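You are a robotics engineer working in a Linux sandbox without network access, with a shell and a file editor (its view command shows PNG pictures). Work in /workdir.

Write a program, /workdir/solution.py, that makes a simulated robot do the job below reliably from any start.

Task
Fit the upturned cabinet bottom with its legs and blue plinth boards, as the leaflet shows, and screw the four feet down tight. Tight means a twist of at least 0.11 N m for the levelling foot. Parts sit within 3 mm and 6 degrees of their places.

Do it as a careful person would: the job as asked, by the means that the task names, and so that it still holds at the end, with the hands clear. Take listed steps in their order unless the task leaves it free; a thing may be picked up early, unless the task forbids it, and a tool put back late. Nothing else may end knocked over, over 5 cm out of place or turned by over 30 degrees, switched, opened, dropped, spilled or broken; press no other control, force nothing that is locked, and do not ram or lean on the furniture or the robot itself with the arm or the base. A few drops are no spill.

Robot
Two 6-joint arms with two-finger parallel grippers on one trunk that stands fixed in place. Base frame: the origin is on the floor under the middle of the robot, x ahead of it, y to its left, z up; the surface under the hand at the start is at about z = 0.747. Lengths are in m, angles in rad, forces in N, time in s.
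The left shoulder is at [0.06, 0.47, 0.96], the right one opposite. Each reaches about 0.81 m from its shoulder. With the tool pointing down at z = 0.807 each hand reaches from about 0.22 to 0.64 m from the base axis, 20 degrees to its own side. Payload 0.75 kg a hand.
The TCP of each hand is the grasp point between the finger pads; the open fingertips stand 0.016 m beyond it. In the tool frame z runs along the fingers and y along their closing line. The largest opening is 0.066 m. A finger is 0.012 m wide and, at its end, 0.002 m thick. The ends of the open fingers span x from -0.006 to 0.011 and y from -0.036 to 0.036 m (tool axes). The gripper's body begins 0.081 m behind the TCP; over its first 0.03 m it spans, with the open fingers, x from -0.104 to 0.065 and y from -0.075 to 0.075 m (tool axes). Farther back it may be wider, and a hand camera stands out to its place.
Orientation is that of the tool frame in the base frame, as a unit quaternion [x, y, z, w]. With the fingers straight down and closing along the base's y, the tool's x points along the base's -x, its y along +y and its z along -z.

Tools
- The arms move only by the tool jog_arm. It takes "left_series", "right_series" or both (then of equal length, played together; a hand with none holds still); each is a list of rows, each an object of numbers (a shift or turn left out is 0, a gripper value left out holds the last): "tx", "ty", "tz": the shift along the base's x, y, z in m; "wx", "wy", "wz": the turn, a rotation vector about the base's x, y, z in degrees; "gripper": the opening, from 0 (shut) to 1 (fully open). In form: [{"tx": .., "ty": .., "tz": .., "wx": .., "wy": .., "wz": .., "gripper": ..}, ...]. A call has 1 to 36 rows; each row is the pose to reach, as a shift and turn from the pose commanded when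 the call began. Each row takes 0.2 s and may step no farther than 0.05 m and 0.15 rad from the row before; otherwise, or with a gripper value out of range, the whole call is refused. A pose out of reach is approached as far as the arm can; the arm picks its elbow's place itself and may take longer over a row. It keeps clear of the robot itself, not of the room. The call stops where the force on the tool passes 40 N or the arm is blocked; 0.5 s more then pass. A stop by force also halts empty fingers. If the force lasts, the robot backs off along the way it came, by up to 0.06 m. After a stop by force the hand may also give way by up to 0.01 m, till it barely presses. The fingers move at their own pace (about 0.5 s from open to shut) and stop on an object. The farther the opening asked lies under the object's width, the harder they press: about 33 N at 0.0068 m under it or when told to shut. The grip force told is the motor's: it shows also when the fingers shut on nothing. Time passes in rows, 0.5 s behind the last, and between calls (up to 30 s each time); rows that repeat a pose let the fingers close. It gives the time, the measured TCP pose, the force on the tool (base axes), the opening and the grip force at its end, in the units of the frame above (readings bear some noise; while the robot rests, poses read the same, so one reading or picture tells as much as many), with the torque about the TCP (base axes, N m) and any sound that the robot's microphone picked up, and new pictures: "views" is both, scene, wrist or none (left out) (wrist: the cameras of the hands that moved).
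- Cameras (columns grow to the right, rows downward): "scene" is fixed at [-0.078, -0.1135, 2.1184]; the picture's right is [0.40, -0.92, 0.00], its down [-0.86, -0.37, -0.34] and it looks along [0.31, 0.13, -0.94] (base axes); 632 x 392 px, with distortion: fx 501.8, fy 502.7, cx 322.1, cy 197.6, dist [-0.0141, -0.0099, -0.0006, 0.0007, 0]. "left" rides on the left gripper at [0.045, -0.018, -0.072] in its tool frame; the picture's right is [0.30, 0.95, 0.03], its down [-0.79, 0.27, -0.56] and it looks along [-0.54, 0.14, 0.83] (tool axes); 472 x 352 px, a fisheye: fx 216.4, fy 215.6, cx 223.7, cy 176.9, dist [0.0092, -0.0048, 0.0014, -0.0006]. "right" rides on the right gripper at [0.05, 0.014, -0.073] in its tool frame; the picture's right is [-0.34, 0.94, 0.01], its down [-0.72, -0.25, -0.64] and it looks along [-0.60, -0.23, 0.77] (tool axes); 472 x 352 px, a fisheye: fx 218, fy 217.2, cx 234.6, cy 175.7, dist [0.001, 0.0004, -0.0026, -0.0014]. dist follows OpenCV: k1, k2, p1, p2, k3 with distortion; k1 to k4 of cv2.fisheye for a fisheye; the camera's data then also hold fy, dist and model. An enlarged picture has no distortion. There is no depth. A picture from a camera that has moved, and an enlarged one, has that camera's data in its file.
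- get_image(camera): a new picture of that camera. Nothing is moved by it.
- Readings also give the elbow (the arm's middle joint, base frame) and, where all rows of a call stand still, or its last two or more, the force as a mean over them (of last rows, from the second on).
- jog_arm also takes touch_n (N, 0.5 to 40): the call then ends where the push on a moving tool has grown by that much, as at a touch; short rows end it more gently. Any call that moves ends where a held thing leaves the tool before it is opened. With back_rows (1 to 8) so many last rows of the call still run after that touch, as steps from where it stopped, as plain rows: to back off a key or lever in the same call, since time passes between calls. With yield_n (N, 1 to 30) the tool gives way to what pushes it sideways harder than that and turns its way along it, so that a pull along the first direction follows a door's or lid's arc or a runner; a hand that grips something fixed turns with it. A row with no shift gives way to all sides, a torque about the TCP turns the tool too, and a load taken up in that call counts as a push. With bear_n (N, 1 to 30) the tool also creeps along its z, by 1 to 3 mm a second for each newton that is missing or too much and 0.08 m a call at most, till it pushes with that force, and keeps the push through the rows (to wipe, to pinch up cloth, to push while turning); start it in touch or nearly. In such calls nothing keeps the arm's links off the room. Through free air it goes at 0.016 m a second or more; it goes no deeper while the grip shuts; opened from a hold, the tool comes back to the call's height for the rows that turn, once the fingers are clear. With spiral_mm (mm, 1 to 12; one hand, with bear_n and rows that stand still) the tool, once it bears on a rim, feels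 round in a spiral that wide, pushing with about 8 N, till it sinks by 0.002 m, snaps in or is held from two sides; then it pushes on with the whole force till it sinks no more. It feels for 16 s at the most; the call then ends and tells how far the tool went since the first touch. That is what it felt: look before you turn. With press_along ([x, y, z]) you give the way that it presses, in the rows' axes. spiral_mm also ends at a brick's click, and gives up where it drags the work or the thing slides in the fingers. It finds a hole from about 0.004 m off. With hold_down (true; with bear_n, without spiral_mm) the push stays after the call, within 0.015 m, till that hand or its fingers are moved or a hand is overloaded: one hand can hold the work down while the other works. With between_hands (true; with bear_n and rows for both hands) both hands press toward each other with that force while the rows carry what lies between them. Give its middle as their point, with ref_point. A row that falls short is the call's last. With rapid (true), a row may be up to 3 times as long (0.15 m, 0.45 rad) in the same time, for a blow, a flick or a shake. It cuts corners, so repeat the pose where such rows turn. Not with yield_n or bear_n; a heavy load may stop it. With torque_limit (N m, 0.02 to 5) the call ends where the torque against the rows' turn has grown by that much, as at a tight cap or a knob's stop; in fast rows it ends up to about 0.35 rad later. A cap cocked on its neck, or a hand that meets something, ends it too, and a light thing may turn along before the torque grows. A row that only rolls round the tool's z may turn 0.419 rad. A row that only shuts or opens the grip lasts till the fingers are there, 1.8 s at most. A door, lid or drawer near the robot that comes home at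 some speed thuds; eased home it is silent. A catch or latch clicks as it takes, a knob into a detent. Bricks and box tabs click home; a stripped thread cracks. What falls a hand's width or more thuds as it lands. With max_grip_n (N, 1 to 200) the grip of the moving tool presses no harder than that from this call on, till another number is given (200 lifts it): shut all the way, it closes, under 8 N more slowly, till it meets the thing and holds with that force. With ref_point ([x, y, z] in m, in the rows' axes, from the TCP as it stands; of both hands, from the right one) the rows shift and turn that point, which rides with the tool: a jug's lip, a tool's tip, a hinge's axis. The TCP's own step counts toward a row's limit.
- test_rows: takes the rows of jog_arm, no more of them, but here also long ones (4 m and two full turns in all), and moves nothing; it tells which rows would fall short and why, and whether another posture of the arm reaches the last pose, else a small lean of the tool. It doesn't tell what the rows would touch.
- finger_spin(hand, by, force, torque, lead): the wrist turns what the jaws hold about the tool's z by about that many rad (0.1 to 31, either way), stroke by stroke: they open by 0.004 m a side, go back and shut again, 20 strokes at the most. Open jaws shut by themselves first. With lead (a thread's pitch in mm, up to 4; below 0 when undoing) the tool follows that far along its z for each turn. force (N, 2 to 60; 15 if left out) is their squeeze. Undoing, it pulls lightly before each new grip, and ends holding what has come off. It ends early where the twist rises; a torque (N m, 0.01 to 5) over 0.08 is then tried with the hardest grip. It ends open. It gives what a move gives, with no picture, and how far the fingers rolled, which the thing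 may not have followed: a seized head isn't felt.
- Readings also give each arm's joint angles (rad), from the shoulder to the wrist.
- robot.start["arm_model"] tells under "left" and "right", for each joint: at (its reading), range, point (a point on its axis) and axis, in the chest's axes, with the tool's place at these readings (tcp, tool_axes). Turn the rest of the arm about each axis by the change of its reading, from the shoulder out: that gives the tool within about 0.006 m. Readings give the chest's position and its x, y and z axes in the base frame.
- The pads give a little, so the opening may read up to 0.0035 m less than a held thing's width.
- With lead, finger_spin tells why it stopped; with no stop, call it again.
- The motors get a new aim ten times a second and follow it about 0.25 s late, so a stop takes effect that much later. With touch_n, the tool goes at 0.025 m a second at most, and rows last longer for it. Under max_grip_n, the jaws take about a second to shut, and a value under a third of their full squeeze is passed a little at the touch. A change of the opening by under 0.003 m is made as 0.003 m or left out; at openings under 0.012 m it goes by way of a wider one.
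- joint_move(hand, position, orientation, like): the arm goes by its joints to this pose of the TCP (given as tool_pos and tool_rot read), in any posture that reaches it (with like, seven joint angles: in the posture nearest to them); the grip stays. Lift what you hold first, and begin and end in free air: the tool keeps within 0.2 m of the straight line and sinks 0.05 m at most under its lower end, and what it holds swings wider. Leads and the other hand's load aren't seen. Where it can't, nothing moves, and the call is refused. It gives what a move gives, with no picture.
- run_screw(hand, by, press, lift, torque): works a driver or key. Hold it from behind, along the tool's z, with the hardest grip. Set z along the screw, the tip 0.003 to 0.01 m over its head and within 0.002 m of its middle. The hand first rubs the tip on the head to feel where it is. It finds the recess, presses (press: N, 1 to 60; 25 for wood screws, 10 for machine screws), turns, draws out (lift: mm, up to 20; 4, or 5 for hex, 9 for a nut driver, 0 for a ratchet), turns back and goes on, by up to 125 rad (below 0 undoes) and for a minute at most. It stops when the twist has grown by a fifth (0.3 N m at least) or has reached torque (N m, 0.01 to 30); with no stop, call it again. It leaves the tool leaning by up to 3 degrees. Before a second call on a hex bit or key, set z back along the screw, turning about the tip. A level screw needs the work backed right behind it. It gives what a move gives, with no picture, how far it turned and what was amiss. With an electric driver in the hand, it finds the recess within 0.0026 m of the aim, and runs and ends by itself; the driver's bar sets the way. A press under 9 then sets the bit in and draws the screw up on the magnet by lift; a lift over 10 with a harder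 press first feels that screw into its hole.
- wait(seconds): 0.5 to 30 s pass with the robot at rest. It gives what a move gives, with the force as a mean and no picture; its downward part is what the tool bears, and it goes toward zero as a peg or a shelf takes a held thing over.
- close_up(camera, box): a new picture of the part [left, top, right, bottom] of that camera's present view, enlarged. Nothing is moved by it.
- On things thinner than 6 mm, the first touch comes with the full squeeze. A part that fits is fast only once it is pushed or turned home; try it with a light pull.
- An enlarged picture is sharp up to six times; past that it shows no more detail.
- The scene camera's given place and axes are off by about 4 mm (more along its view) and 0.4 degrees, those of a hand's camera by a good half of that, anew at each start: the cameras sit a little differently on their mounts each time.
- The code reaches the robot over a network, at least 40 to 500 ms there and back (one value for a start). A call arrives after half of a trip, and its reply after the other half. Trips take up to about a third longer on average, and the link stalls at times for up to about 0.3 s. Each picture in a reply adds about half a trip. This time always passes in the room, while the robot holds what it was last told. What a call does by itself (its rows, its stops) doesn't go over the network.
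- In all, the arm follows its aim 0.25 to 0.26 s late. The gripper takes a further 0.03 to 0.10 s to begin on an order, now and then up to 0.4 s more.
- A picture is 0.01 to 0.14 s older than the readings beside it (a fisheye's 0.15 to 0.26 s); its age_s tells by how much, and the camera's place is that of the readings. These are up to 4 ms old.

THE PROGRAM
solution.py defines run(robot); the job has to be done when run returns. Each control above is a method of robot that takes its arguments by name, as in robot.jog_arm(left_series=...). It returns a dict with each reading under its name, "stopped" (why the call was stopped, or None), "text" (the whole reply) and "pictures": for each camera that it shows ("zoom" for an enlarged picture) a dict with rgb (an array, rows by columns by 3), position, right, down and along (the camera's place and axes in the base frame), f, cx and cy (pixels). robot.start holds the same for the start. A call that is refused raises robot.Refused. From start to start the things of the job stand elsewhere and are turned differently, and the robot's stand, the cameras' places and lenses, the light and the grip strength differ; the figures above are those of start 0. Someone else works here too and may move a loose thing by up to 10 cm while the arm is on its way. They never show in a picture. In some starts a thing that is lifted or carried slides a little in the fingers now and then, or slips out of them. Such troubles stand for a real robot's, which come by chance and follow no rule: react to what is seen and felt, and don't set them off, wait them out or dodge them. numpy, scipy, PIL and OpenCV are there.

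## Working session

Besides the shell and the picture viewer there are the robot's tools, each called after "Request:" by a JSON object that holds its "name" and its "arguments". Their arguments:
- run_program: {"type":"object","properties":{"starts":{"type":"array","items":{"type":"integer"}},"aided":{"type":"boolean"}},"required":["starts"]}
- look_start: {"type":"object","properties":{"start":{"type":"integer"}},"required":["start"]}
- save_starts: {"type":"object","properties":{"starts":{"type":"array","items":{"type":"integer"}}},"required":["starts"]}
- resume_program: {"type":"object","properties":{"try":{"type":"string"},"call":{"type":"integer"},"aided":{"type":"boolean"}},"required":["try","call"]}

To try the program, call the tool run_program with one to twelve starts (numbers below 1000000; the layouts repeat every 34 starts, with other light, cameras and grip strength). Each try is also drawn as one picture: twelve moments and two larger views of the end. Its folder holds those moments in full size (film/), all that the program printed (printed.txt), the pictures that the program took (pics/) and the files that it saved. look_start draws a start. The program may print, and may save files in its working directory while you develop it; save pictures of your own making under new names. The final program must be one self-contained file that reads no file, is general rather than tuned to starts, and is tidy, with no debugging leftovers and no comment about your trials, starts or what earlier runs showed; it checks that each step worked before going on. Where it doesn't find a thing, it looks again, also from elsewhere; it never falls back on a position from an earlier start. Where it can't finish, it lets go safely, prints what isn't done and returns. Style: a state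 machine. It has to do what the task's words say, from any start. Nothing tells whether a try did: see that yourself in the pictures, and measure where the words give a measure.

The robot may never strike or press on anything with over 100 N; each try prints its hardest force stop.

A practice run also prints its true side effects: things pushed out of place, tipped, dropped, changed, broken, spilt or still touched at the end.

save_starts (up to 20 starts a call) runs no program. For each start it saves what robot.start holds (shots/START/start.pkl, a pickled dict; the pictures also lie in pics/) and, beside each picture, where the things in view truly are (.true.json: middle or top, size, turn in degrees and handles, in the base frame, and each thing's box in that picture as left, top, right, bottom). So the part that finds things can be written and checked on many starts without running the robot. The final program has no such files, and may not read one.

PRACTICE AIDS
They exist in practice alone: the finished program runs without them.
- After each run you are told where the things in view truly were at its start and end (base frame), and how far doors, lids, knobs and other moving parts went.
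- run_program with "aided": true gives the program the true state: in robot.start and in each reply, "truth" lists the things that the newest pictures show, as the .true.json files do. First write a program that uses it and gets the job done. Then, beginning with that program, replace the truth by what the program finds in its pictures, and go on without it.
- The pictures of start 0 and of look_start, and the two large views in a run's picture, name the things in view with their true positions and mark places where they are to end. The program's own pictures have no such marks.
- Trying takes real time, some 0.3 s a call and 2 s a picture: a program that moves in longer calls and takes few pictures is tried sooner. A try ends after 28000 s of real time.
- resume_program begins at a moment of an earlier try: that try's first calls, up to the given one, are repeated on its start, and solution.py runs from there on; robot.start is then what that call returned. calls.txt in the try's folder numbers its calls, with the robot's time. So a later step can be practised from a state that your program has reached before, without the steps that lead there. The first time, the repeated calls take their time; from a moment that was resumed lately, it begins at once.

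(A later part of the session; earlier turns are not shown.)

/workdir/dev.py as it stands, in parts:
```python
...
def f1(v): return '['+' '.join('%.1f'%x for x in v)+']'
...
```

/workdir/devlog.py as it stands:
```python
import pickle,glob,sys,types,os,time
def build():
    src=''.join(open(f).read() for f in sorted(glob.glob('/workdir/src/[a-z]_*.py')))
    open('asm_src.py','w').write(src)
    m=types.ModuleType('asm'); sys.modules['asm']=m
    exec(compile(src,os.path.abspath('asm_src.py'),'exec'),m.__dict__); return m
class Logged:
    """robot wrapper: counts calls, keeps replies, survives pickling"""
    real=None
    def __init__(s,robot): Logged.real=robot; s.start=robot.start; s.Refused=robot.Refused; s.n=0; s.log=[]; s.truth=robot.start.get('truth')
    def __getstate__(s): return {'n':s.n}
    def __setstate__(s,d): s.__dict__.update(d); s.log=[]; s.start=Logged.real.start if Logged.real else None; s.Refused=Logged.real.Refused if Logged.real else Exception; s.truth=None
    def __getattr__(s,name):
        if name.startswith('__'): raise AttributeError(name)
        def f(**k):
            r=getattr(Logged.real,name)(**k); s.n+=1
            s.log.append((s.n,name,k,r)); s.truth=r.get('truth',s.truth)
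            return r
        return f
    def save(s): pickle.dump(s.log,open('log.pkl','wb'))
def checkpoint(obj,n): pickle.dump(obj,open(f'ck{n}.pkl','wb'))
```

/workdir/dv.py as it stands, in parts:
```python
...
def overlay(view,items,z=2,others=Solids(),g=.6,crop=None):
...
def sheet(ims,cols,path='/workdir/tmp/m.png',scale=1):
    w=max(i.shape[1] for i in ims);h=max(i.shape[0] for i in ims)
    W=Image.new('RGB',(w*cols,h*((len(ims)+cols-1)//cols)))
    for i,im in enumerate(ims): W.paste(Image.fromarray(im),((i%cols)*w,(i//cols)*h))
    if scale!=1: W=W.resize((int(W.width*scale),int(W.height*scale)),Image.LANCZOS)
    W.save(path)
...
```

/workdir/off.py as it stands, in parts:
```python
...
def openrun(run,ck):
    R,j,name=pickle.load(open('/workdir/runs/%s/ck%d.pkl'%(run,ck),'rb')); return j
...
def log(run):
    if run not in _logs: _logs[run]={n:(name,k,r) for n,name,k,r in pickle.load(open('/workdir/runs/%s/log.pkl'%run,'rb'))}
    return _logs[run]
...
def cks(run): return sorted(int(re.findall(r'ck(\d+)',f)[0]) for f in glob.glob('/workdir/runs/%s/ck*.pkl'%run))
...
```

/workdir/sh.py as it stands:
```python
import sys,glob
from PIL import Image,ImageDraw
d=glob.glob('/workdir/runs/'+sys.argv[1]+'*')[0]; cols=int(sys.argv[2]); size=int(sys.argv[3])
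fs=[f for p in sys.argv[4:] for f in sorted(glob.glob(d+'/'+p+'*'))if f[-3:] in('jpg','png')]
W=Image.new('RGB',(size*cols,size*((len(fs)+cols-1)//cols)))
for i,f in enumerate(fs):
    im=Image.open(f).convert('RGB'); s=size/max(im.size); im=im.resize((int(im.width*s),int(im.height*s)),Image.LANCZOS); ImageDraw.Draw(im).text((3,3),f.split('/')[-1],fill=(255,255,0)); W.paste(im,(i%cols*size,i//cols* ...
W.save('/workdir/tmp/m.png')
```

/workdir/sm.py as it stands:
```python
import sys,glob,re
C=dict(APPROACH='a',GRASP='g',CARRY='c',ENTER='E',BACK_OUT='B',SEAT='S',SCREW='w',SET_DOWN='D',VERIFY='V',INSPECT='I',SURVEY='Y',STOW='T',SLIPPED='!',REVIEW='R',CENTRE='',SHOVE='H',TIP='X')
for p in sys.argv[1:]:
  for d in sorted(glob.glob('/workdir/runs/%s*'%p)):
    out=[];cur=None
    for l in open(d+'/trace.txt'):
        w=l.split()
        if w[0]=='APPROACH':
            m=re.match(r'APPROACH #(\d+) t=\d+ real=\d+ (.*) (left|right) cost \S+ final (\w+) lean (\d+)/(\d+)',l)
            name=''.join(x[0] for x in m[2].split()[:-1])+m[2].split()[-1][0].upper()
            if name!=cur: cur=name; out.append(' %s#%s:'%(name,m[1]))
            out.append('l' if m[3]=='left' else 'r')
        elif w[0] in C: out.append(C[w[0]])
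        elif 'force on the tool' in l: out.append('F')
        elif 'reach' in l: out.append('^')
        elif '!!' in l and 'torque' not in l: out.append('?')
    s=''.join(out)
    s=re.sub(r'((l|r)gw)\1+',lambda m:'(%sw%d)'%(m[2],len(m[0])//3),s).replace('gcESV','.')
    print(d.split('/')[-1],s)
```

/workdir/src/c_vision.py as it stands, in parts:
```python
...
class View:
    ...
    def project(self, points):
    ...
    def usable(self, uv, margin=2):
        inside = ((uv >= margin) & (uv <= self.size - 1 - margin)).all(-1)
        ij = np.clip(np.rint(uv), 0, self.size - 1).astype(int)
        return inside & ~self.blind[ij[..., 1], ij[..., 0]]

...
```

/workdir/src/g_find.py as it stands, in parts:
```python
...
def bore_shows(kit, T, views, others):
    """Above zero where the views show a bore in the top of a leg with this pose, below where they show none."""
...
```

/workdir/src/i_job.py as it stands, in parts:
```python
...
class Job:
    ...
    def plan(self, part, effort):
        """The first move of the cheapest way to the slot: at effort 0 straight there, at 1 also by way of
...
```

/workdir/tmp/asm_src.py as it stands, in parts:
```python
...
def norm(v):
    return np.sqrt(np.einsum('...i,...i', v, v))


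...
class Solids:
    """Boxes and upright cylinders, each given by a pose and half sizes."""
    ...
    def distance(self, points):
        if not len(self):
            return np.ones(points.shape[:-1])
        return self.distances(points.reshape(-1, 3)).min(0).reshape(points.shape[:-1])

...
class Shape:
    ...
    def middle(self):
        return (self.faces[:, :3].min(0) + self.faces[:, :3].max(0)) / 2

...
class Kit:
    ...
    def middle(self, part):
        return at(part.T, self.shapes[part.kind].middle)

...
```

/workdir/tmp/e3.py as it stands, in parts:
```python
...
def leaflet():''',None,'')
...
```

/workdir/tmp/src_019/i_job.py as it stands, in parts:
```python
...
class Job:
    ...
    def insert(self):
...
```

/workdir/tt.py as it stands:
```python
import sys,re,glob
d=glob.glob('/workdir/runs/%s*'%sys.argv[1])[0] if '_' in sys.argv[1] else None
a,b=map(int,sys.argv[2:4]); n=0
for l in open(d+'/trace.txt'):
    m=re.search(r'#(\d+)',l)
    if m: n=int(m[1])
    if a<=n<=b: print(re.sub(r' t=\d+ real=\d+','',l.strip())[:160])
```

Request:
{"name": "run_program", "arguments": {"starts": [48,65,44,83], "aided": true}}

```text
start 48: the program ran to its end; ended at 221 s after 77 calls; force stops 0; side effects: pb leg1 is still touched; picture: runs/032_start48/film.png
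truly, at the start (base frame, m): leg socket middle [0.305, 0.173, 0.777], turned 89.0 degrees; square leg middle [0.31, -0.14, 0.795], turned 89.0 degrees; leg socket middle [0.303, 0.109, 0.777], turned 89.0 degrees; square leg middle [0.628, -0.207, 0.759], turned -9.0 degrees; leg socket middle [0.303, 0.019, 0.777], turned -96.0 degrees; square leg middle [0.575, 0.102, 0.793], turned -100.0 degrees; leg socket middle [0.298, -0.04, 0.777], turned 89.0 degrees; square leg middle [0.573, -0.121, 0.793], turned -72.0 degrees; long plinth board middle [0.4, 0.241, 0.793], turned 0.0 degrees; short plinth board middle [0.342, -0.279, 0.793], turned 179.0 degrees; long plinth board middle [0.444, 0.408, 0.793], turned -105.0 degrees; short plinth board middle [0.502, -0.281, 0.793], turned 179.0 degrees; levelling foot middle [0.309, -0.211, 0.775], turned 40.0 degrees; levelling foot middle [0.374, -0.212, 0.775], turned 164.0 degrees; levelling foot middle [0.466, -0.318, 0.771], turned -121.0 degrees; levelling foot middle [0.504, -0.214, 0.775], turned 64.0 degrees
truly, at the end (base frame, m): leg socket middle [0.305, 0.173, 0.777], turned 89.0 degrees; square leg middle [0.31, -0.14, 0.795], turned 89.0 degrees; leg socket middle [0.303, 0.109, 0.777], turned 89.0 degrees; square leg middle [0.407, -0.021, 0.856], turned -1.0 degrees; leg socket middle [0.303, 0.019, 0.777], turned -96.0 degrees; square leg middle [0.575, 0.102, 0.793], turned -100.0 degrees; leg socket middle [0.298, -0.04, 0.777], turned 89.0 degrees; square leg middle [0.573, -0.121, 0.793], turned -72.0 degrees; long plinth board middle [0.4, 0.241, 0.793], turned 0.0 degrees; short plinth board middle [0.342, -0.279, 0.793], turned 179.0 degrees; long plinth board middle [0.444, 0.408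, 0.793], turned -105.0 degrees; short plinth board middle [0.502, -0.281, 0.793], turned 179.0 degrees; levelling foot middle [0.309, -0.211, 0.775], turned 40.0 degrees; levelling foot middle [0.374, -0.212, 0.775], turned 164.0 degrees; levelling foot middle [0.466, -0.318, 0.771], turned -121.0 degrees; levelling foot middle [0.504, -0.214, 0.775], turned 64.0 degrees
odd leg 90 [628.0 -207.0 759.0]
held [('square leg', 2)]
0 done; reviews 0 real 242

start 65: the program ran to its end; ended at 206 s after 65 calls; force stops 0; side effects: pb leg2 is still touched; picture: runs/032_start65/film.png
truly, at the start (base frame, m): leg socket middle [0.224, 0.23, 0.784], turned 107.0 degrees; square leg middle [0.285, -0.037, 0.801], turned -74.0 degrees; leg socket middle [0.255, 0.161, 0.784], turned 29.0 degrees; square leg middle [0.346, -0.024, 0.801], turned -171.0 degrees; leg socket middle [0.249, 0.101, 0.784], turned 95.0 degrees; square leg middle [0.6, -0.045, 0.767], turned 112.0 degrees; leg socket middle [0.265, 0.032, 0.784], turned 103.0 degrees; square leg middle [0.505, 0.127, 0.799], turned 44.0 degrees; long plinth board middle [0.366, 0.407, 0.799], turned -34.0 degrees; short plinth board middle [0.344, -0.159, 0.799], turned -169.0 degrees; long plinth board middle [0.328, 0.586, 0.77], turned 12.0 degrees; short plinth board middle [0.493, -0.129, 0.799], turned -169.0 degrees; levelling foot middle [0.299, -0.103, 0.782], turned 173.0 degrees; levelling foot middle [0.525, -0.185, 0.767], turned -157.0 degrees; levelling foot middle [0.421, -0.078, 0.782], turned 163.0 degrees; levelling foot middle [0.482, -0.066, 0.782], turned -174.0 degrees
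truly, at the end (base frame, m): square leg middle [0.285, -0.037, 0.801], turned -74.0 degrees; leg socket middle [0.255, 0.161, 0.784], turned 29.0 degrees; square leg middle [0.346, -0.024, 0.801], turned -171.0 degrees; leg socket middle [0.249, 0.101, 0.784], turned 95.0 degrees; square leg middle [0.352, 0.098, 0.857], turned 101.0 degrees; leg socket middle [0.265, 0.032, 0.784], turned 103.0 degrees; square leg middle [0.505, 0.127, 0.799], turned 44.0 degrees; long plinth board middle [0.366, 0.407, 0.799], turned -34.0 degrees; short plinth board middle [0.344, -0.159, 0.799], turned -169.0 degrees; long plinth board middle [0.328, 0.586, 0.77], turned 12.0 degrees; short plinth board middle [0.493, -0.129, 0.799], turned -169.0 degrees; levelling foot middle [0.299, -0.103, 0.782], turned 173.0 degrees; levelling foot middle [0.525, -0.185, 0.767], turned -157.0 degrees; levelling foot middle [0.421, -0.078, 0.782], turned 163.0 degrees; levelling foot middle [0.482, -0.066, 0.782], turned -174.0 degrees; plinth kit board middle [0.349, 0.169, 0.769], turned -79.0 degrees
odd leg 90 [600.0 -45.0 767.0]
held [('square leg', 2)]
0 done; reviews 0 real 232

start 44: the program ran to its end; ended at 231 s after 57 calls; force stops 0; side effects: pb leg2 is still touched; picture: runs/032_start44/film.png
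truly, at the start (base frame, m): leg socket middle [0.426, 0.485, 0.762], turned -175.0 degrees; square leg middle [0.35, -0.075, 0.791], turned 90.0 degrees; leg socket middle [0.353, 0.195, 0.774], turned 154.0 degrees; square leg middle [0.631, 0.075, 0.776], turned 90.0 degrees; leg socket middle [0.341, 0.074, 0.774], turned 108.0 degrees; square leg middle [0.447, -0.067, 0.798], turned 26.0 degrees; leg socket middle [0.342, 0.002, 0.774], turned 90.0 degrees; square leg middle [0.602, 0.131, 0.789], turned 6.0 degrees; long plinth board middle [0.452, 0.307, 0.789], turned -4.0 degrees; short plinth board middle [0.383, -0.204, 0.789], turned -180.0 degrees; long plinth board middle [0.444, 0.396, 0.789], turned -2.0 degrees; short plinth board middle [0.533, -0.204, 0.789], turned -180.0 degrees; levelling foot middle [0.351, -0.142, 0.772], turned -171.0 degrees; levelling foot middle [0.412, -0.141, 0.772], turned 157.0 degrees; levelling foot middle [0.473, -0.141, 0.772], turned 103.0 degrees; levelling foot middle [0.621, -0.152, 0.758], turned -51.0 degrees
truly, at the end (base frame, m): leg socket middle [0.426, 0.485, 0.762], turned -175.0 degrees; square leg middle [0.35, -0.075, 0.791], turned 90.0 degrees; leg socket middle [0.353, 0.195, 0.774], turned 154.0 degrees; square leg middle [0.631, 0.075, 0.776], turned 90.0 degrees; leg socket middle [0.341, 0.074, 0.774], turned 108.0 degrees; square leg middle [0.439, 0.042, 0.85], turned 91.0 degrees; leg socket middle [0.342, 0.002, 0.774], turned 90.0 degrees; square leg middle [0.602, 0.131, 0.789], turned 6.0 degrees; long plinth board middle [0.452, 0.307, 0.789], turned -4.0 degrees; short plinth board middle [0.383, -0.204, 0.789], turned -180.0 degrees; long plinth board middle [0.444,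 0.396, 0.789], turned -2.0 degrees; short plinth board middle [0.533, -0.204, 0.789], turned -180.0 degrees; levelling foot middle [0.351, -0.142, 0.772], turned -171.0 degrees; levelling foot middle [0.412, -0.141, 0.772], turned 157.0 degrees; levelling foot middle [0.621, -0.152, 0.758], turned -51.0 degrees; plinth kit board middle [0.451, 0.11, 0.759], turned -90.0 degrees
odd leg 43 [631.0 75.0 776.0]
held [('square leg', 1)]
0 done; reviews 0 real 246

start 83: the program ran to its end; ended at 197 s after 48 calls; force stops 0; side effects: pb leg0 is still touched; picture: runs/032_start83/film.png
truly, at the start (base frame, m): leg socket middle [0.301, 0.12, 0.786], turned 86.0 degrees; square leg middle [0.29, -0.18, 0.803], turned -95.0 degrees; leg socket middle [0.296, 0.047, 0.786], turned -108.0 degrees; square leg middle [0.349, -0.149, 0.801], turned 177.0 degrees; leg socket middle [0.291, -0.027, 0.786], turned 86.0 degrees; square leg middle [0.579, -0.146, 0.789], turned 86.0 degrees; leg socket middle [0.29, -0.091, 0.786], turned 92.0 degrees; square leg middle [0.531, -0.235, 0.801], turned 15.0 degrees; long plinth board middle [0.429, 0.189, 0.801], turned -10.0 degrees; short plinth board middle [0.313, -0.314, 0.801], turned 176.0 degrees; long plinth board middle [0.409, 0.429, 0.778], turned 26.0 degrees; short plinth board middle [0.466, -0.325, 0.801], turned 176.0 degrees; levelling foot middle [0.418, -0.373, 0.769], turned 92.0 degrees; levelling foot middle [0.31, -0.37, 0.769], turned 158.0 degrees; levelling foot middle [0.409, -0.256, 0.784], turned -123.0 degrees; levelling foot middle [0.472, -0.26, 0.784], turned -58.0 degrees
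truly, at the end (base frame, m): leg socket middle [0.301, 0.12, 0.786], turned 86.0 degrees; square leg middle [0.388, -0.069, 0.862], turned -93.0 degrees; leg socket middle [0.296, 0.047, 0.786], turned -108.0 degrees; square leg middle [0.349, -0.149, 0.801], turned 177.0 degrees; leg socket middle [0.291, -0.027, 0.786], turned 86.0 degrees; square leg middle [0.579, -0.146, 0.789], turned 86.0 degrees; leg socket middle [0.29, -0.091, 0.786], turned 92.0 degrees; square leg middle [0.531, -0.235, 0.801], turned 15.0 degrees; long plinth board middle [0.429, 0.189, 0.801], turned -10.0 degrees; short plinth board middle [0.313, -0.314, 0.801], turned 176.0 degrees; long plinth board middle [0.409, 0.429, 0.778], turned 26.0 degrees; short plinth board middle [0.466, -0.325, 0.801], turned 176.0 degrees; levelling foot middle [0.418, -0.373, 0.769], turned 92.0 degrees; levelling foot middle [0.409, -0.256, 0.784], turned -123.0 degrees; levelling foot middle [0.472, -0.26, 0.784], turned -58.0 degrees; plinth kit board middle [0.406, 0.002, 0.771], turned -94.0 degrees
odd leg 39 [579.0 -146.0 789.0]
held [('square leg', 2)]
0 done; reviews 0 real 234
```

```bash
cd /workdir && python sm.py 032; for s in 48 65 44 83; do python tt.py 032_start$s 0 200 | grep "APPR\|bore" ; grep found runs/032_start$s/trace.txt | grep -o "leg [0-9.]* ([^)]*) t[0-9]*\|long [0-9.]* ([^)]*) t[0-9]*" | tr '\n' ';'; echo; done; python sh.py 032_start48 4 400 s02*leg s03*leg
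```

```text
032_start44 YIY nrL#46:rgcE
032_start48 Y nrL#21:rIrgcDlgcE
032_start65 Y nrL#21:rgcDIlgcE
032_start83 YY nrL#37:rgcE
APPROACH #21 near right leg right cost 13.7 final False lean 12/15 at [628.6 -207.7 758.3]
bore -1.03
bore -1.99
bore -3.73
APPROACH #34 near right leg right cost 13.1 final False lean 17/15 at [663.0 -271.9 759.6]
bore -1.05
APPROACH #56 near right leg left cost 5.2 final True lean 45/45 at [391.7 -31.9 788.1]
bore 0.95
bore 5.92
bore 9.33
bore 9.13
long 8.4 (397,239,793) t1;long 6.2 (441,405,793) t0;leg 7.7 (310,-140,796) t0;leg 6.3 (573,102,793) t0;leg 5.2 (573,-120,794) t1;leg 3.7 (628,-207,758) t93;leg 4.6 (663,-271,759) t89;
APPROACH #21 near right leg right cost 18.8 final False lean 38/38 at [601.5 -48.3 765.0]
bore -1.02
bore -6.57
APPROACH #51 near right leg left cost 8.1 final True lean 45/45 at [379.7 131.1 790.3]
bore -1.09
long 5.9 (370,405,798) t0;leg 7.2 (507,124,798) t0;leg 7.3 (348,-25,800) t1;leg 6.5 (287,-38,799) t1;long 4.5 (333,587,769) t38;leg 4.2 (601,-48,765) t90;leg 4.6 (379,131,790) t89;
APPROACH #46 near right leg right cost 1.4 final True lean 23/23 at [447.5 -67.4 796.3]
long 6.6 (451,310,787) t0;long 5.9 (444,398,786) t0;leg 7.4 (351,-74,788) t0;leg 6.9 (602,131,787) t0;leg 7.1 (447,-66,795) t0;leg 4.3 (632,74,774) t140;long 5.6 (452,310,787) t0;long 4.2 (446,398,784) t0;leg 7.5 (447,-67,796) t0;
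APPROACH #37 near right leg right cost 0.0 final True lean 0/0 at [293.3 -186.5 803.3]
long 8.0 (439,180,802) t0;leg 7.5 (533,-245,799) t0;leg 7.4 (352,-155,801) t0;leg 6.1 (293,-186,800) t0;long 4.0 (425,421,776) t42;long 4.3 (441,180,800) t0;leg 7.4 (293,-186,803) t0;long 3.3 (423,419,779) t46;
```

View /workdir/tmp/m.png

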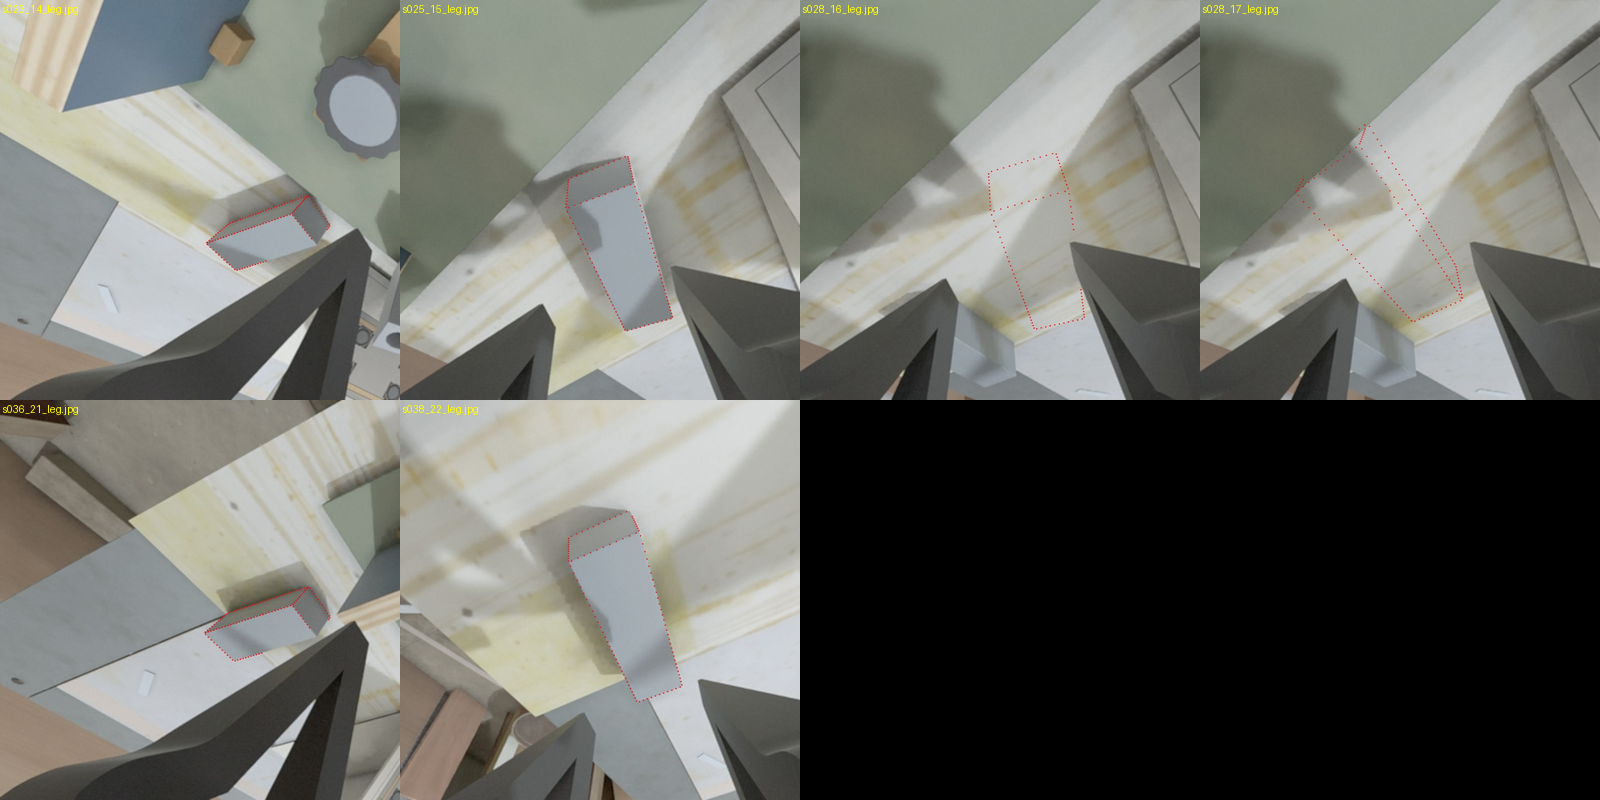

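```bash
cd /workdir && cat > tmp/q16.py <<'EOF'
import sys; sys.path.insert(0,'/workdir')
from off import *
ims=[]
for run,c in (('032_start44',(631,75,776)),('032_start83',(579,-146,789))):
    j=openrun(run,cks(run)[0]); kit=j.kit; c=np.array(c)*MM
    tr=[t for t in log(run)[21][2].get('truth',[])] 
    vs=[s[0] for s in j.sightings]
    print(run,f1(at(inv(kit.P),c)/kit.k/MM),'leaflet dist',kit.leaflet.distance(c[None]),len(vs))
    for v in vs:
        if v.usable(v.project(c),5): ims.append(overlay(v,[(kit.shapes[p.kind],p.T) for p in kit.loose if norm(kit.middle(p)-c)<.04 and len(ims)%2],z=4,g=.8,crop=(c,140)))
    for p in kit.loose:
        if norm(kit.middle(p)-c)<.04:
            for T in (p.T,p.T@kit.shapes['leg'].flip):
                p.T=T; j.slot=kit.slots[4]; print(T[:3,2],bore_shows(kit,T,vs,Solids()),[j.plan(p,e).cost for e in range(3)])
sheet(ims,6)
EOF
python tmp/q16.py
```

```text
032_start44 [-39.8 -167.2 8.0] leaflet dist [0.01] 7
032_start83 [-131.1 -161.4 8.2] leaflet dist [0.01] 7
```

View /workdir/tmp/m.png

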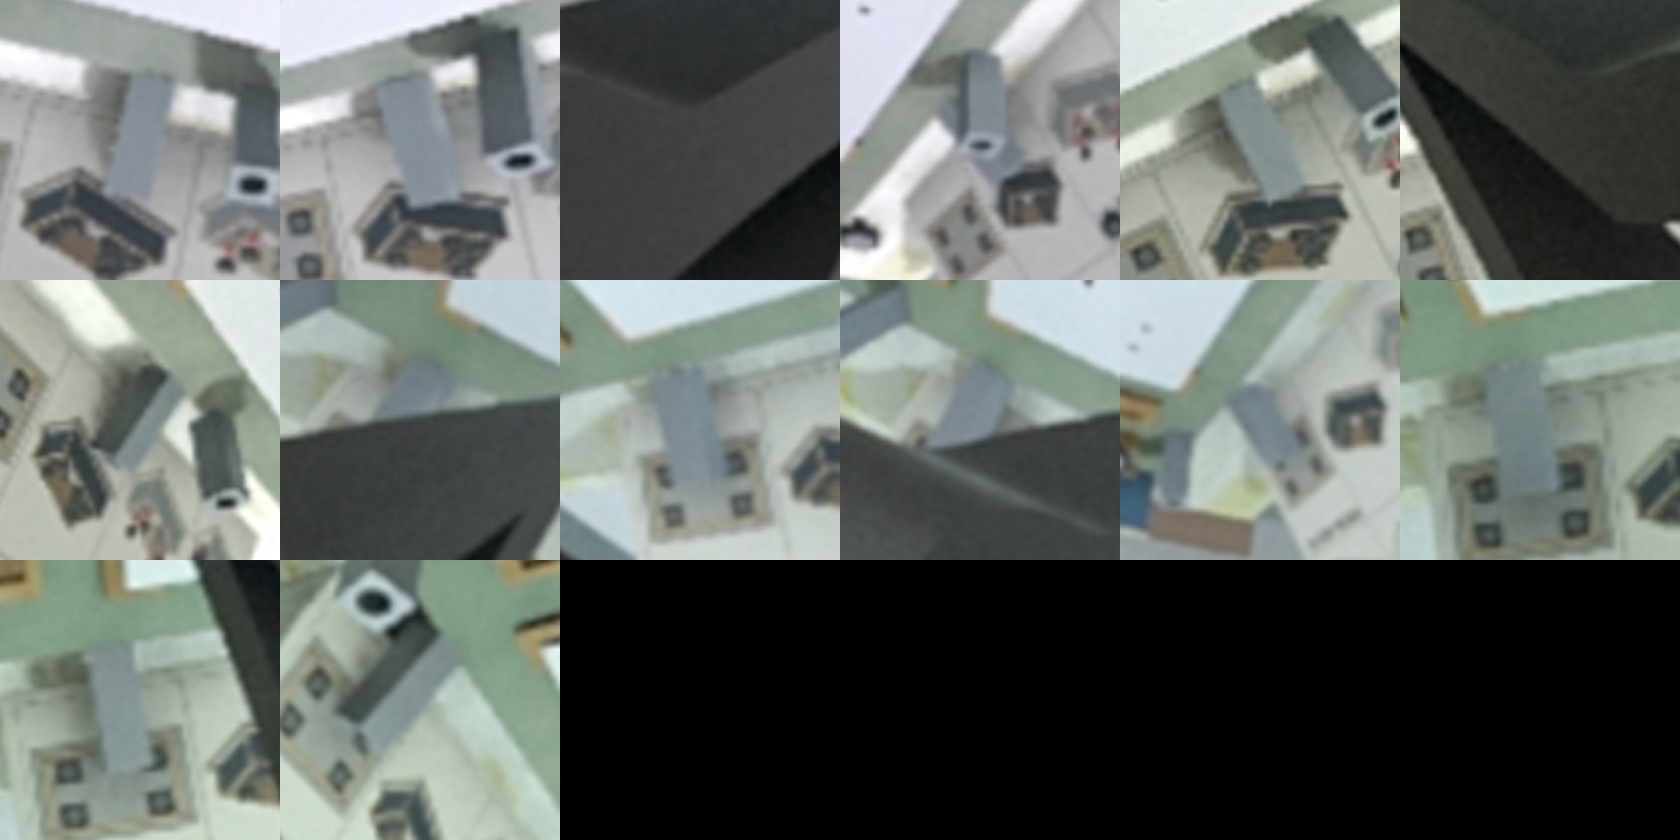

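```bash
cd /workdir && ls && wc -l src/*.py && cat solution.py && cat dev.py
```

```text
__pycache__
camlib.py
dev.py
devarm.py
devlib.py
devlog.py
dv.py
ex.py
lg.py
off.py
pics
runs
sh.py
shots
sm.py
solution.py
src
start0
tmp
tr.py
tt.py
   165 src/a_geom.py
   200 src/b_shapes.py
   243 src/c_vision.py
   150 src/d_kin.py
   260 src/e_arm.py
   195 src/f_plan.py
   244 src/g_find.py
   139 src/h_kit.py
   623 src/i_job.py
  2219 total
import sys; sys.path.insert(0,'/workdir')
from dev import *
def run(robot):
    odd(robot,('leg',),stall=900)
import sys; sys.path.insert(0,'/workdir')
import devlog,pickle,time,traceback
asm=devlog.build(); globals().update({k:v for k,v in asm.__dict__.items() if not k.startswith('__')})
from PIL import Image
np.set_printoptions(precision=2,suppress=True,linewidth=200)
exec(open('/workdir/dv.py').read().split('np.set_printoptions')[1].split('\n',1)[1])
U=np.array([1e3]*3+[57.3]*3)
def _slim(v):
    d=dict(v.__dict__); d.pop('maps',None); d.pop('tone',None); d.pop('paints',None); return d
def _fat(v,d):
    v.__dict__.update(d); v.tone=cv2.GaussianBlur(v.rgb.astype(np.float32),(0,0),0.7)
View.__getstate__=_slim; View.__setstate__=_fat
# ---- tracing
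LOG=[]
def say(*a):
    LOG.append(' '.join(str(x) for x in a)); open('trace.txt','a').write(LOG[-1]+'\n')
def f1(v): return '['+' '.join('%.1f'%x for x in v)+']'
class G: j=None; R=None; k=0; snaps=True
_search=asm.search
def search_(shape,T,views,spread,others=Solids(),*a,**k):
    f=_search(shape,T,views,spread,others,*a,**k); j=G.j
    if j is None: return f
    name=next((n for n,s in j.kit.shapes.items() if s is shape),'work'); piv=at(T,shape.middle) if name!='work' else j.arm.T[:3,3]
    say('     see',name,'%.2f'%f.score,f.count,f1(gap(T,f.T,piv)*U),'#%d'%G.R.n); G.k+=1
    if G.snaps and name!='panel': Image.fromarray(overlay(views[-1],[(shape,f.T,(0,255,0) if name=='work' else (255,0,0))],z=2,others=others)).save('s%03d_%d_%s.jpg'%(G.R.n,G.k,name),quality=80)
    return f
asm.search=search_
def wrap_(cls,name,show):
    f=getattr(cls,name)
    def g(self,*a,**k):
        r=f(self,*a,**k)
        if G.j is not None: show(self,r,*a,**k)
        return r
    g.__name__=name; setattr(cls,name,g)
def extra(r): return ' | '.join(l for l in r['text'].split('\n') if not l.startswith(('left_','right_','chest','truth','clock','stops so far')) and 'joints allow' not in l)[:250]
def _jog(a,r,*x,**k):
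    if r['stopped'] or extra(r): say('     !! #%d'%G.R.n,extra(r)[:150])
wrap_(Arm,'jog',_jog)
wrap_(Arm,'grip',lambda a,r,w,**k:say('    grip %.1f -> %.1f'%(w*1e3,a.width*1e3),'F',f1(a.force),f1(gap(G.j.part.T@G.j.move.grasp,a.T)*U) if w==0 and a.held is None else ''))
def _off(j,goal): return f1(np.kron(np.eye(2),j.kit.P[:3,:3].T)@j.offset(goal)*U)
wrap_(Job,'hover',lambda j,r,goal,h,tries=0:say('    hover %.1f'%(h*1e3),_off(j,goal),'F',f1(j.arm.force),'#%d'%G.R.n))
wrap_(Job,'sight_opening',lambda j,r,v:say('    opening',f1(np.kron(np.eye(2),j.kit.P[:3,:3].T)@gap(j.move.goal,r[0],at(j.move.goal,j.leads.mean(0)))*U),'pinch %.1f'%(r[1]*1e3)))
wrap_(Job,'ease_in',lambda j,r,goal,end,room:say('    eased',end,'%.1f'%(room*1e3),_off(j,goal),'F',f1(j.arm.force)))
wrap_(Job,'press',lambda j,r,goal,force,step,stop=0:say('    press %.0f to %.1f'%(force,stop*1e3),_off(j,goal),'F',f1(j.arm.force),'load %.1f #%d'%(j.arm.load,G.R.n)))
wrap_(Arm,'wind',lambda a,r,poses,*x,**k:say('    wind %d rows, turned before %.0f'%(len(poses),G.j.slot.turned/DEG),'left',f1(gap(poses[-1],a.T)*U),'F',f1(a.force),'M',r[a.side+'_torque'],'w%.1f'%(a.width*1e3),'h %.1f'%(G.j.offset(G.j.move.goal)[2]*1e3)))
wrap_(Arm,'_absorb',lambda a,r,reply:a.posture[3]<0.25 and say('     !! elbow %.2f'%a.posture[3]))
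wrap_(Arm,'gauge',lambda a,r:say('    gauge',a.side,r,f1(gap(a.told_mount,a.calibration.mount)*U)))
wrap_(Job,'centre',lambda j,r:say('    centred',_off(j,j.move.goal),'F',f1(j.arm.force)))
def _find(s,r,w):
    tr=[t for t in (G.R.truth or []) if t['name'] in KIND]; o=[]
    for p in r:
        c=s.kit.middle(p); o.append('%s %.1f (%d,%d,%d) t%.0f'%(p.kind,p.evidence,*(c*1e3),np.arccos(min(1,p.T[2,2]))/DEG))
    say('    found',{k:v for k,v in w.items() if v},'; '.join(o))
wrap_(Scout,'find',_find)
def true_offsets(j,truth):
    if not truth: return ''
    kit=j.kit; got={}
    for t in truth:
        kind=KIND.get(t['name'])
        if not kind: continue
        c=np.array(t['centre']); mid=lambda s:at(kit.homes(s)[0],kit.shapes[kind].middle)
        s=min((s for s in kit.slots if s.kind==kind),key=lambda s:norm(mid(s)-c))
        if norm(mid(s)-c)<0.04: got[s]=(at(inv(kit.P),mid(s)),at(inv(kit.P),c),t['tilt'])
    ref=[v for s,v in got.items() if s.kind=='socket']
    if len(ref)<3: return 'few sockets'
    a=np.array([v[0] for v in ref]); b=np.array([v[1] for v in ref]); A=(a-a.mean(0))@[1,1j,0]; B=(b-b.mean(0))@[1,1j,0]; w=(B*A.conj()).sum()/(abs(A)**2).sum()
    o=[]
    for s in kit.slots:
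        if s in got and s.kind not in('socket','leg'):
            m,c,t=got[s]; d=((c-b.mean(0))@[1,1j,0])/w-(m-a.mean(0))@[1,1j,0]
            o.append('%s%s(%.1f,%.1f,%.1f)%s'%(''.join(x[0] for x in s.name.split()[:-1]),s.name.split()[-1][0].upper(),d.real*1e3,d.imag*1e3,((c-b.mean(0))-(m-a.mean(0)))[2]*1e3,'t%d'%t if t else ''))
    return ' '.join(o)
def drive(robot,ck=None,until=None,patch=None,cap=4200,stall=700):
    t0=time.time()
    if ck:
        devlog.Logged.real=robot; R,j,name=pickle.load(open('/workdir/runs/'+ck,'rb')); state=getattr(j,name,None)
    else:
        R=devlog.Logged(robot); j=Job(R); state=j.gauge
    for a in j.arms.values(): a.__dict__.setdefault('first_posture',[0.9,0.3,0.,1.2,0.,1.7,0.]); a.__dict__.setdefault('posture',list(a.first_posture))
    G.j,G.R=j,R; counts={}; mark=(-1,0)
    if patch: state=patch(j) or state
    try:
        while state:
            name=state.__name__; counts[name]=counts.get(name,0)+1
            if name in('choose','enter','inspect','review'): pickle.dump((R,j,name),open('ck%d.pkl'%R.n,'wb'))
            info=''
            if name=='approach':
                m=j.move; lean=lambda T:np.arccos(min(1,-(T@m.grasp)[2,2]))/DEG
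                info='%s %s cost %.1f final %s lean %.0f/%.0f at %s'%(j.slot.name,m.arm.side,m.cost,m.final,lean(j.part.T),lean(m.goal),f1(j.kit.middle(j.part)*1e3))
            say('%s #%d t=%.0f real=%.0f'%(name.upper(),R.n,j.arm.clock,time.time()-t0),info)
            if until and until(j,name): break
            nd=sum(s.done for s in j.kit.slots)
            if nd!=mark[0]: mark=(nd,time.time())
            if time.time()-t0>cap or time.time()-mark[1]>stall*(1+(nd>11)): print('DEV ABORT',name,R.n); break
            state=state()
            if name=='review' or (name=='verify' and j.slot.kind=='foot'): say('    TRUE',true_offsets(j,R.truth))
            if name=='verify': say('    misfit',f1(j.kit.misfit(j.slot,j.part.T)*U),j.slot.done)
    except Exception: traceback.print_exc(file=sys.stdout)
    print(sum(s.done for s in j.kit.slots),'done; reviews',j.reviews,'real %.0f'%(time.time()-t0),true_offsets(j,R.truth) if j.reviews else '')
    R.save(); return j
def oldpatch(j):
    old=j.kit; kit=j.kit=Kit(); kit.settle(old.P,old.k); kit.loose=old.loose
    for a,b in zip(kit.slots,old.slots):
        a.done=b.done
        if b is j.slot: j.slot=a
    for a in j.arms.values():
        a.told_mount=a.calibration.mount; a.aim=a.chain.angles(a.reading)
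    j.arm.jog(np.zeros((1,6)))
    return j.enter

def watch(robot,kinds=('leg','long','short','foot','socket')):
    """after each jog: note true changes of the fitted parts"""
    last={}
    def show(a,r,*x,**k):
        tr=robot.get_image(camera=a.side).get('truth') or []; j=G.j; o=[]
        for t in tr:
            kind=KIND.get(t['name'])
            if kind not in kinds: continue
            c=np.array(t['centre']); s=min((s for s in j.kit.slots if s.kind==kind),key=lambda s:norm((at(j.kit.homes(s)[0],j.kit.shapes[kind].middle)-c)[:2]))
            if norm((at(j.kit.homes(s)[0],j.kit.shapes[kind].middle)-c))>0.03: continue
            nm=''.join(w[0] for w in s.name.split()[:-1])+kind[:2].upper()
            v=(*np.rint(c*1e3).astype(int),int(t['yaw']%90) if kind!='foot' else 0,t['tilt'])
            if last.get(nm)!=v: o.append('%s %d,%d,%d y%d t%d'%(nm,*v))
            last[nm]=v
        if o: say('      TRUE #%d'%G.R.n,'; '.join(o))
    wrap_(Arm,'jog',show)

_bs=asm.bore_shows
def bs_(kit,T,views,others):
    v=_bs(kit,T,views,others)
    if G.j is not None and v and T[2,2]<.9: say('     bore %.2f'%v)
    return v
asm.bore_shows=bs_
def odd(robot,kinds=('socket','leg','long','foot'),**kw):
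    """only handles the most awkward part, up to its entering"""
    S={}
    def until(j,name):
        kit=j.kit
        if name=='choose' and not S:
            tr=[t for t in robot.get_image(camera='scene')['truth'] if KIND.get(t['name']) in kinds]
            t=max(tr,key=lambda t:(t['tilt']>12)*(1000-100*kinds.index(KIND[t['name']]))+(KIND[t['name']]==kinds[0])*t['centre'][0]+t['tilt']/100); S['k']=KIND[t['name']]; c=np.array(t['centre'])
            print('odd',S['k'],t['tilt'],f1(c*1e3))
            order=['socket','leg','long','short','foot']
            for p in [p for p in kit.loose if p.kind==S['k'] and norm(kit.middle(p)-c)>0.04]:
                kit.slots.remove([s for s in kit.slots if s.kind==S['k']][0]); kit.shapes['x']=kit.shapes[p.kind]; p.kind='x'
            kit.slots.sort(key=lambda s:s.kind!=S['k'])
            miss=Kit.missing
            def m2(self):
                l=self.loose; self.loose=[p for p in l if p.kind!='x']; r=miss(self); self.loose=l; return r
            Kit.missing=m2
        if name=='enter':
            print('held',[(t['name'],t['tilt']) for t in G.R.truth if norm(np.array(t['centre'])-at(j.arm.carried,j.shape.middle))<0.03]); return True
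    return drive(robot,until=until,**kw)
```

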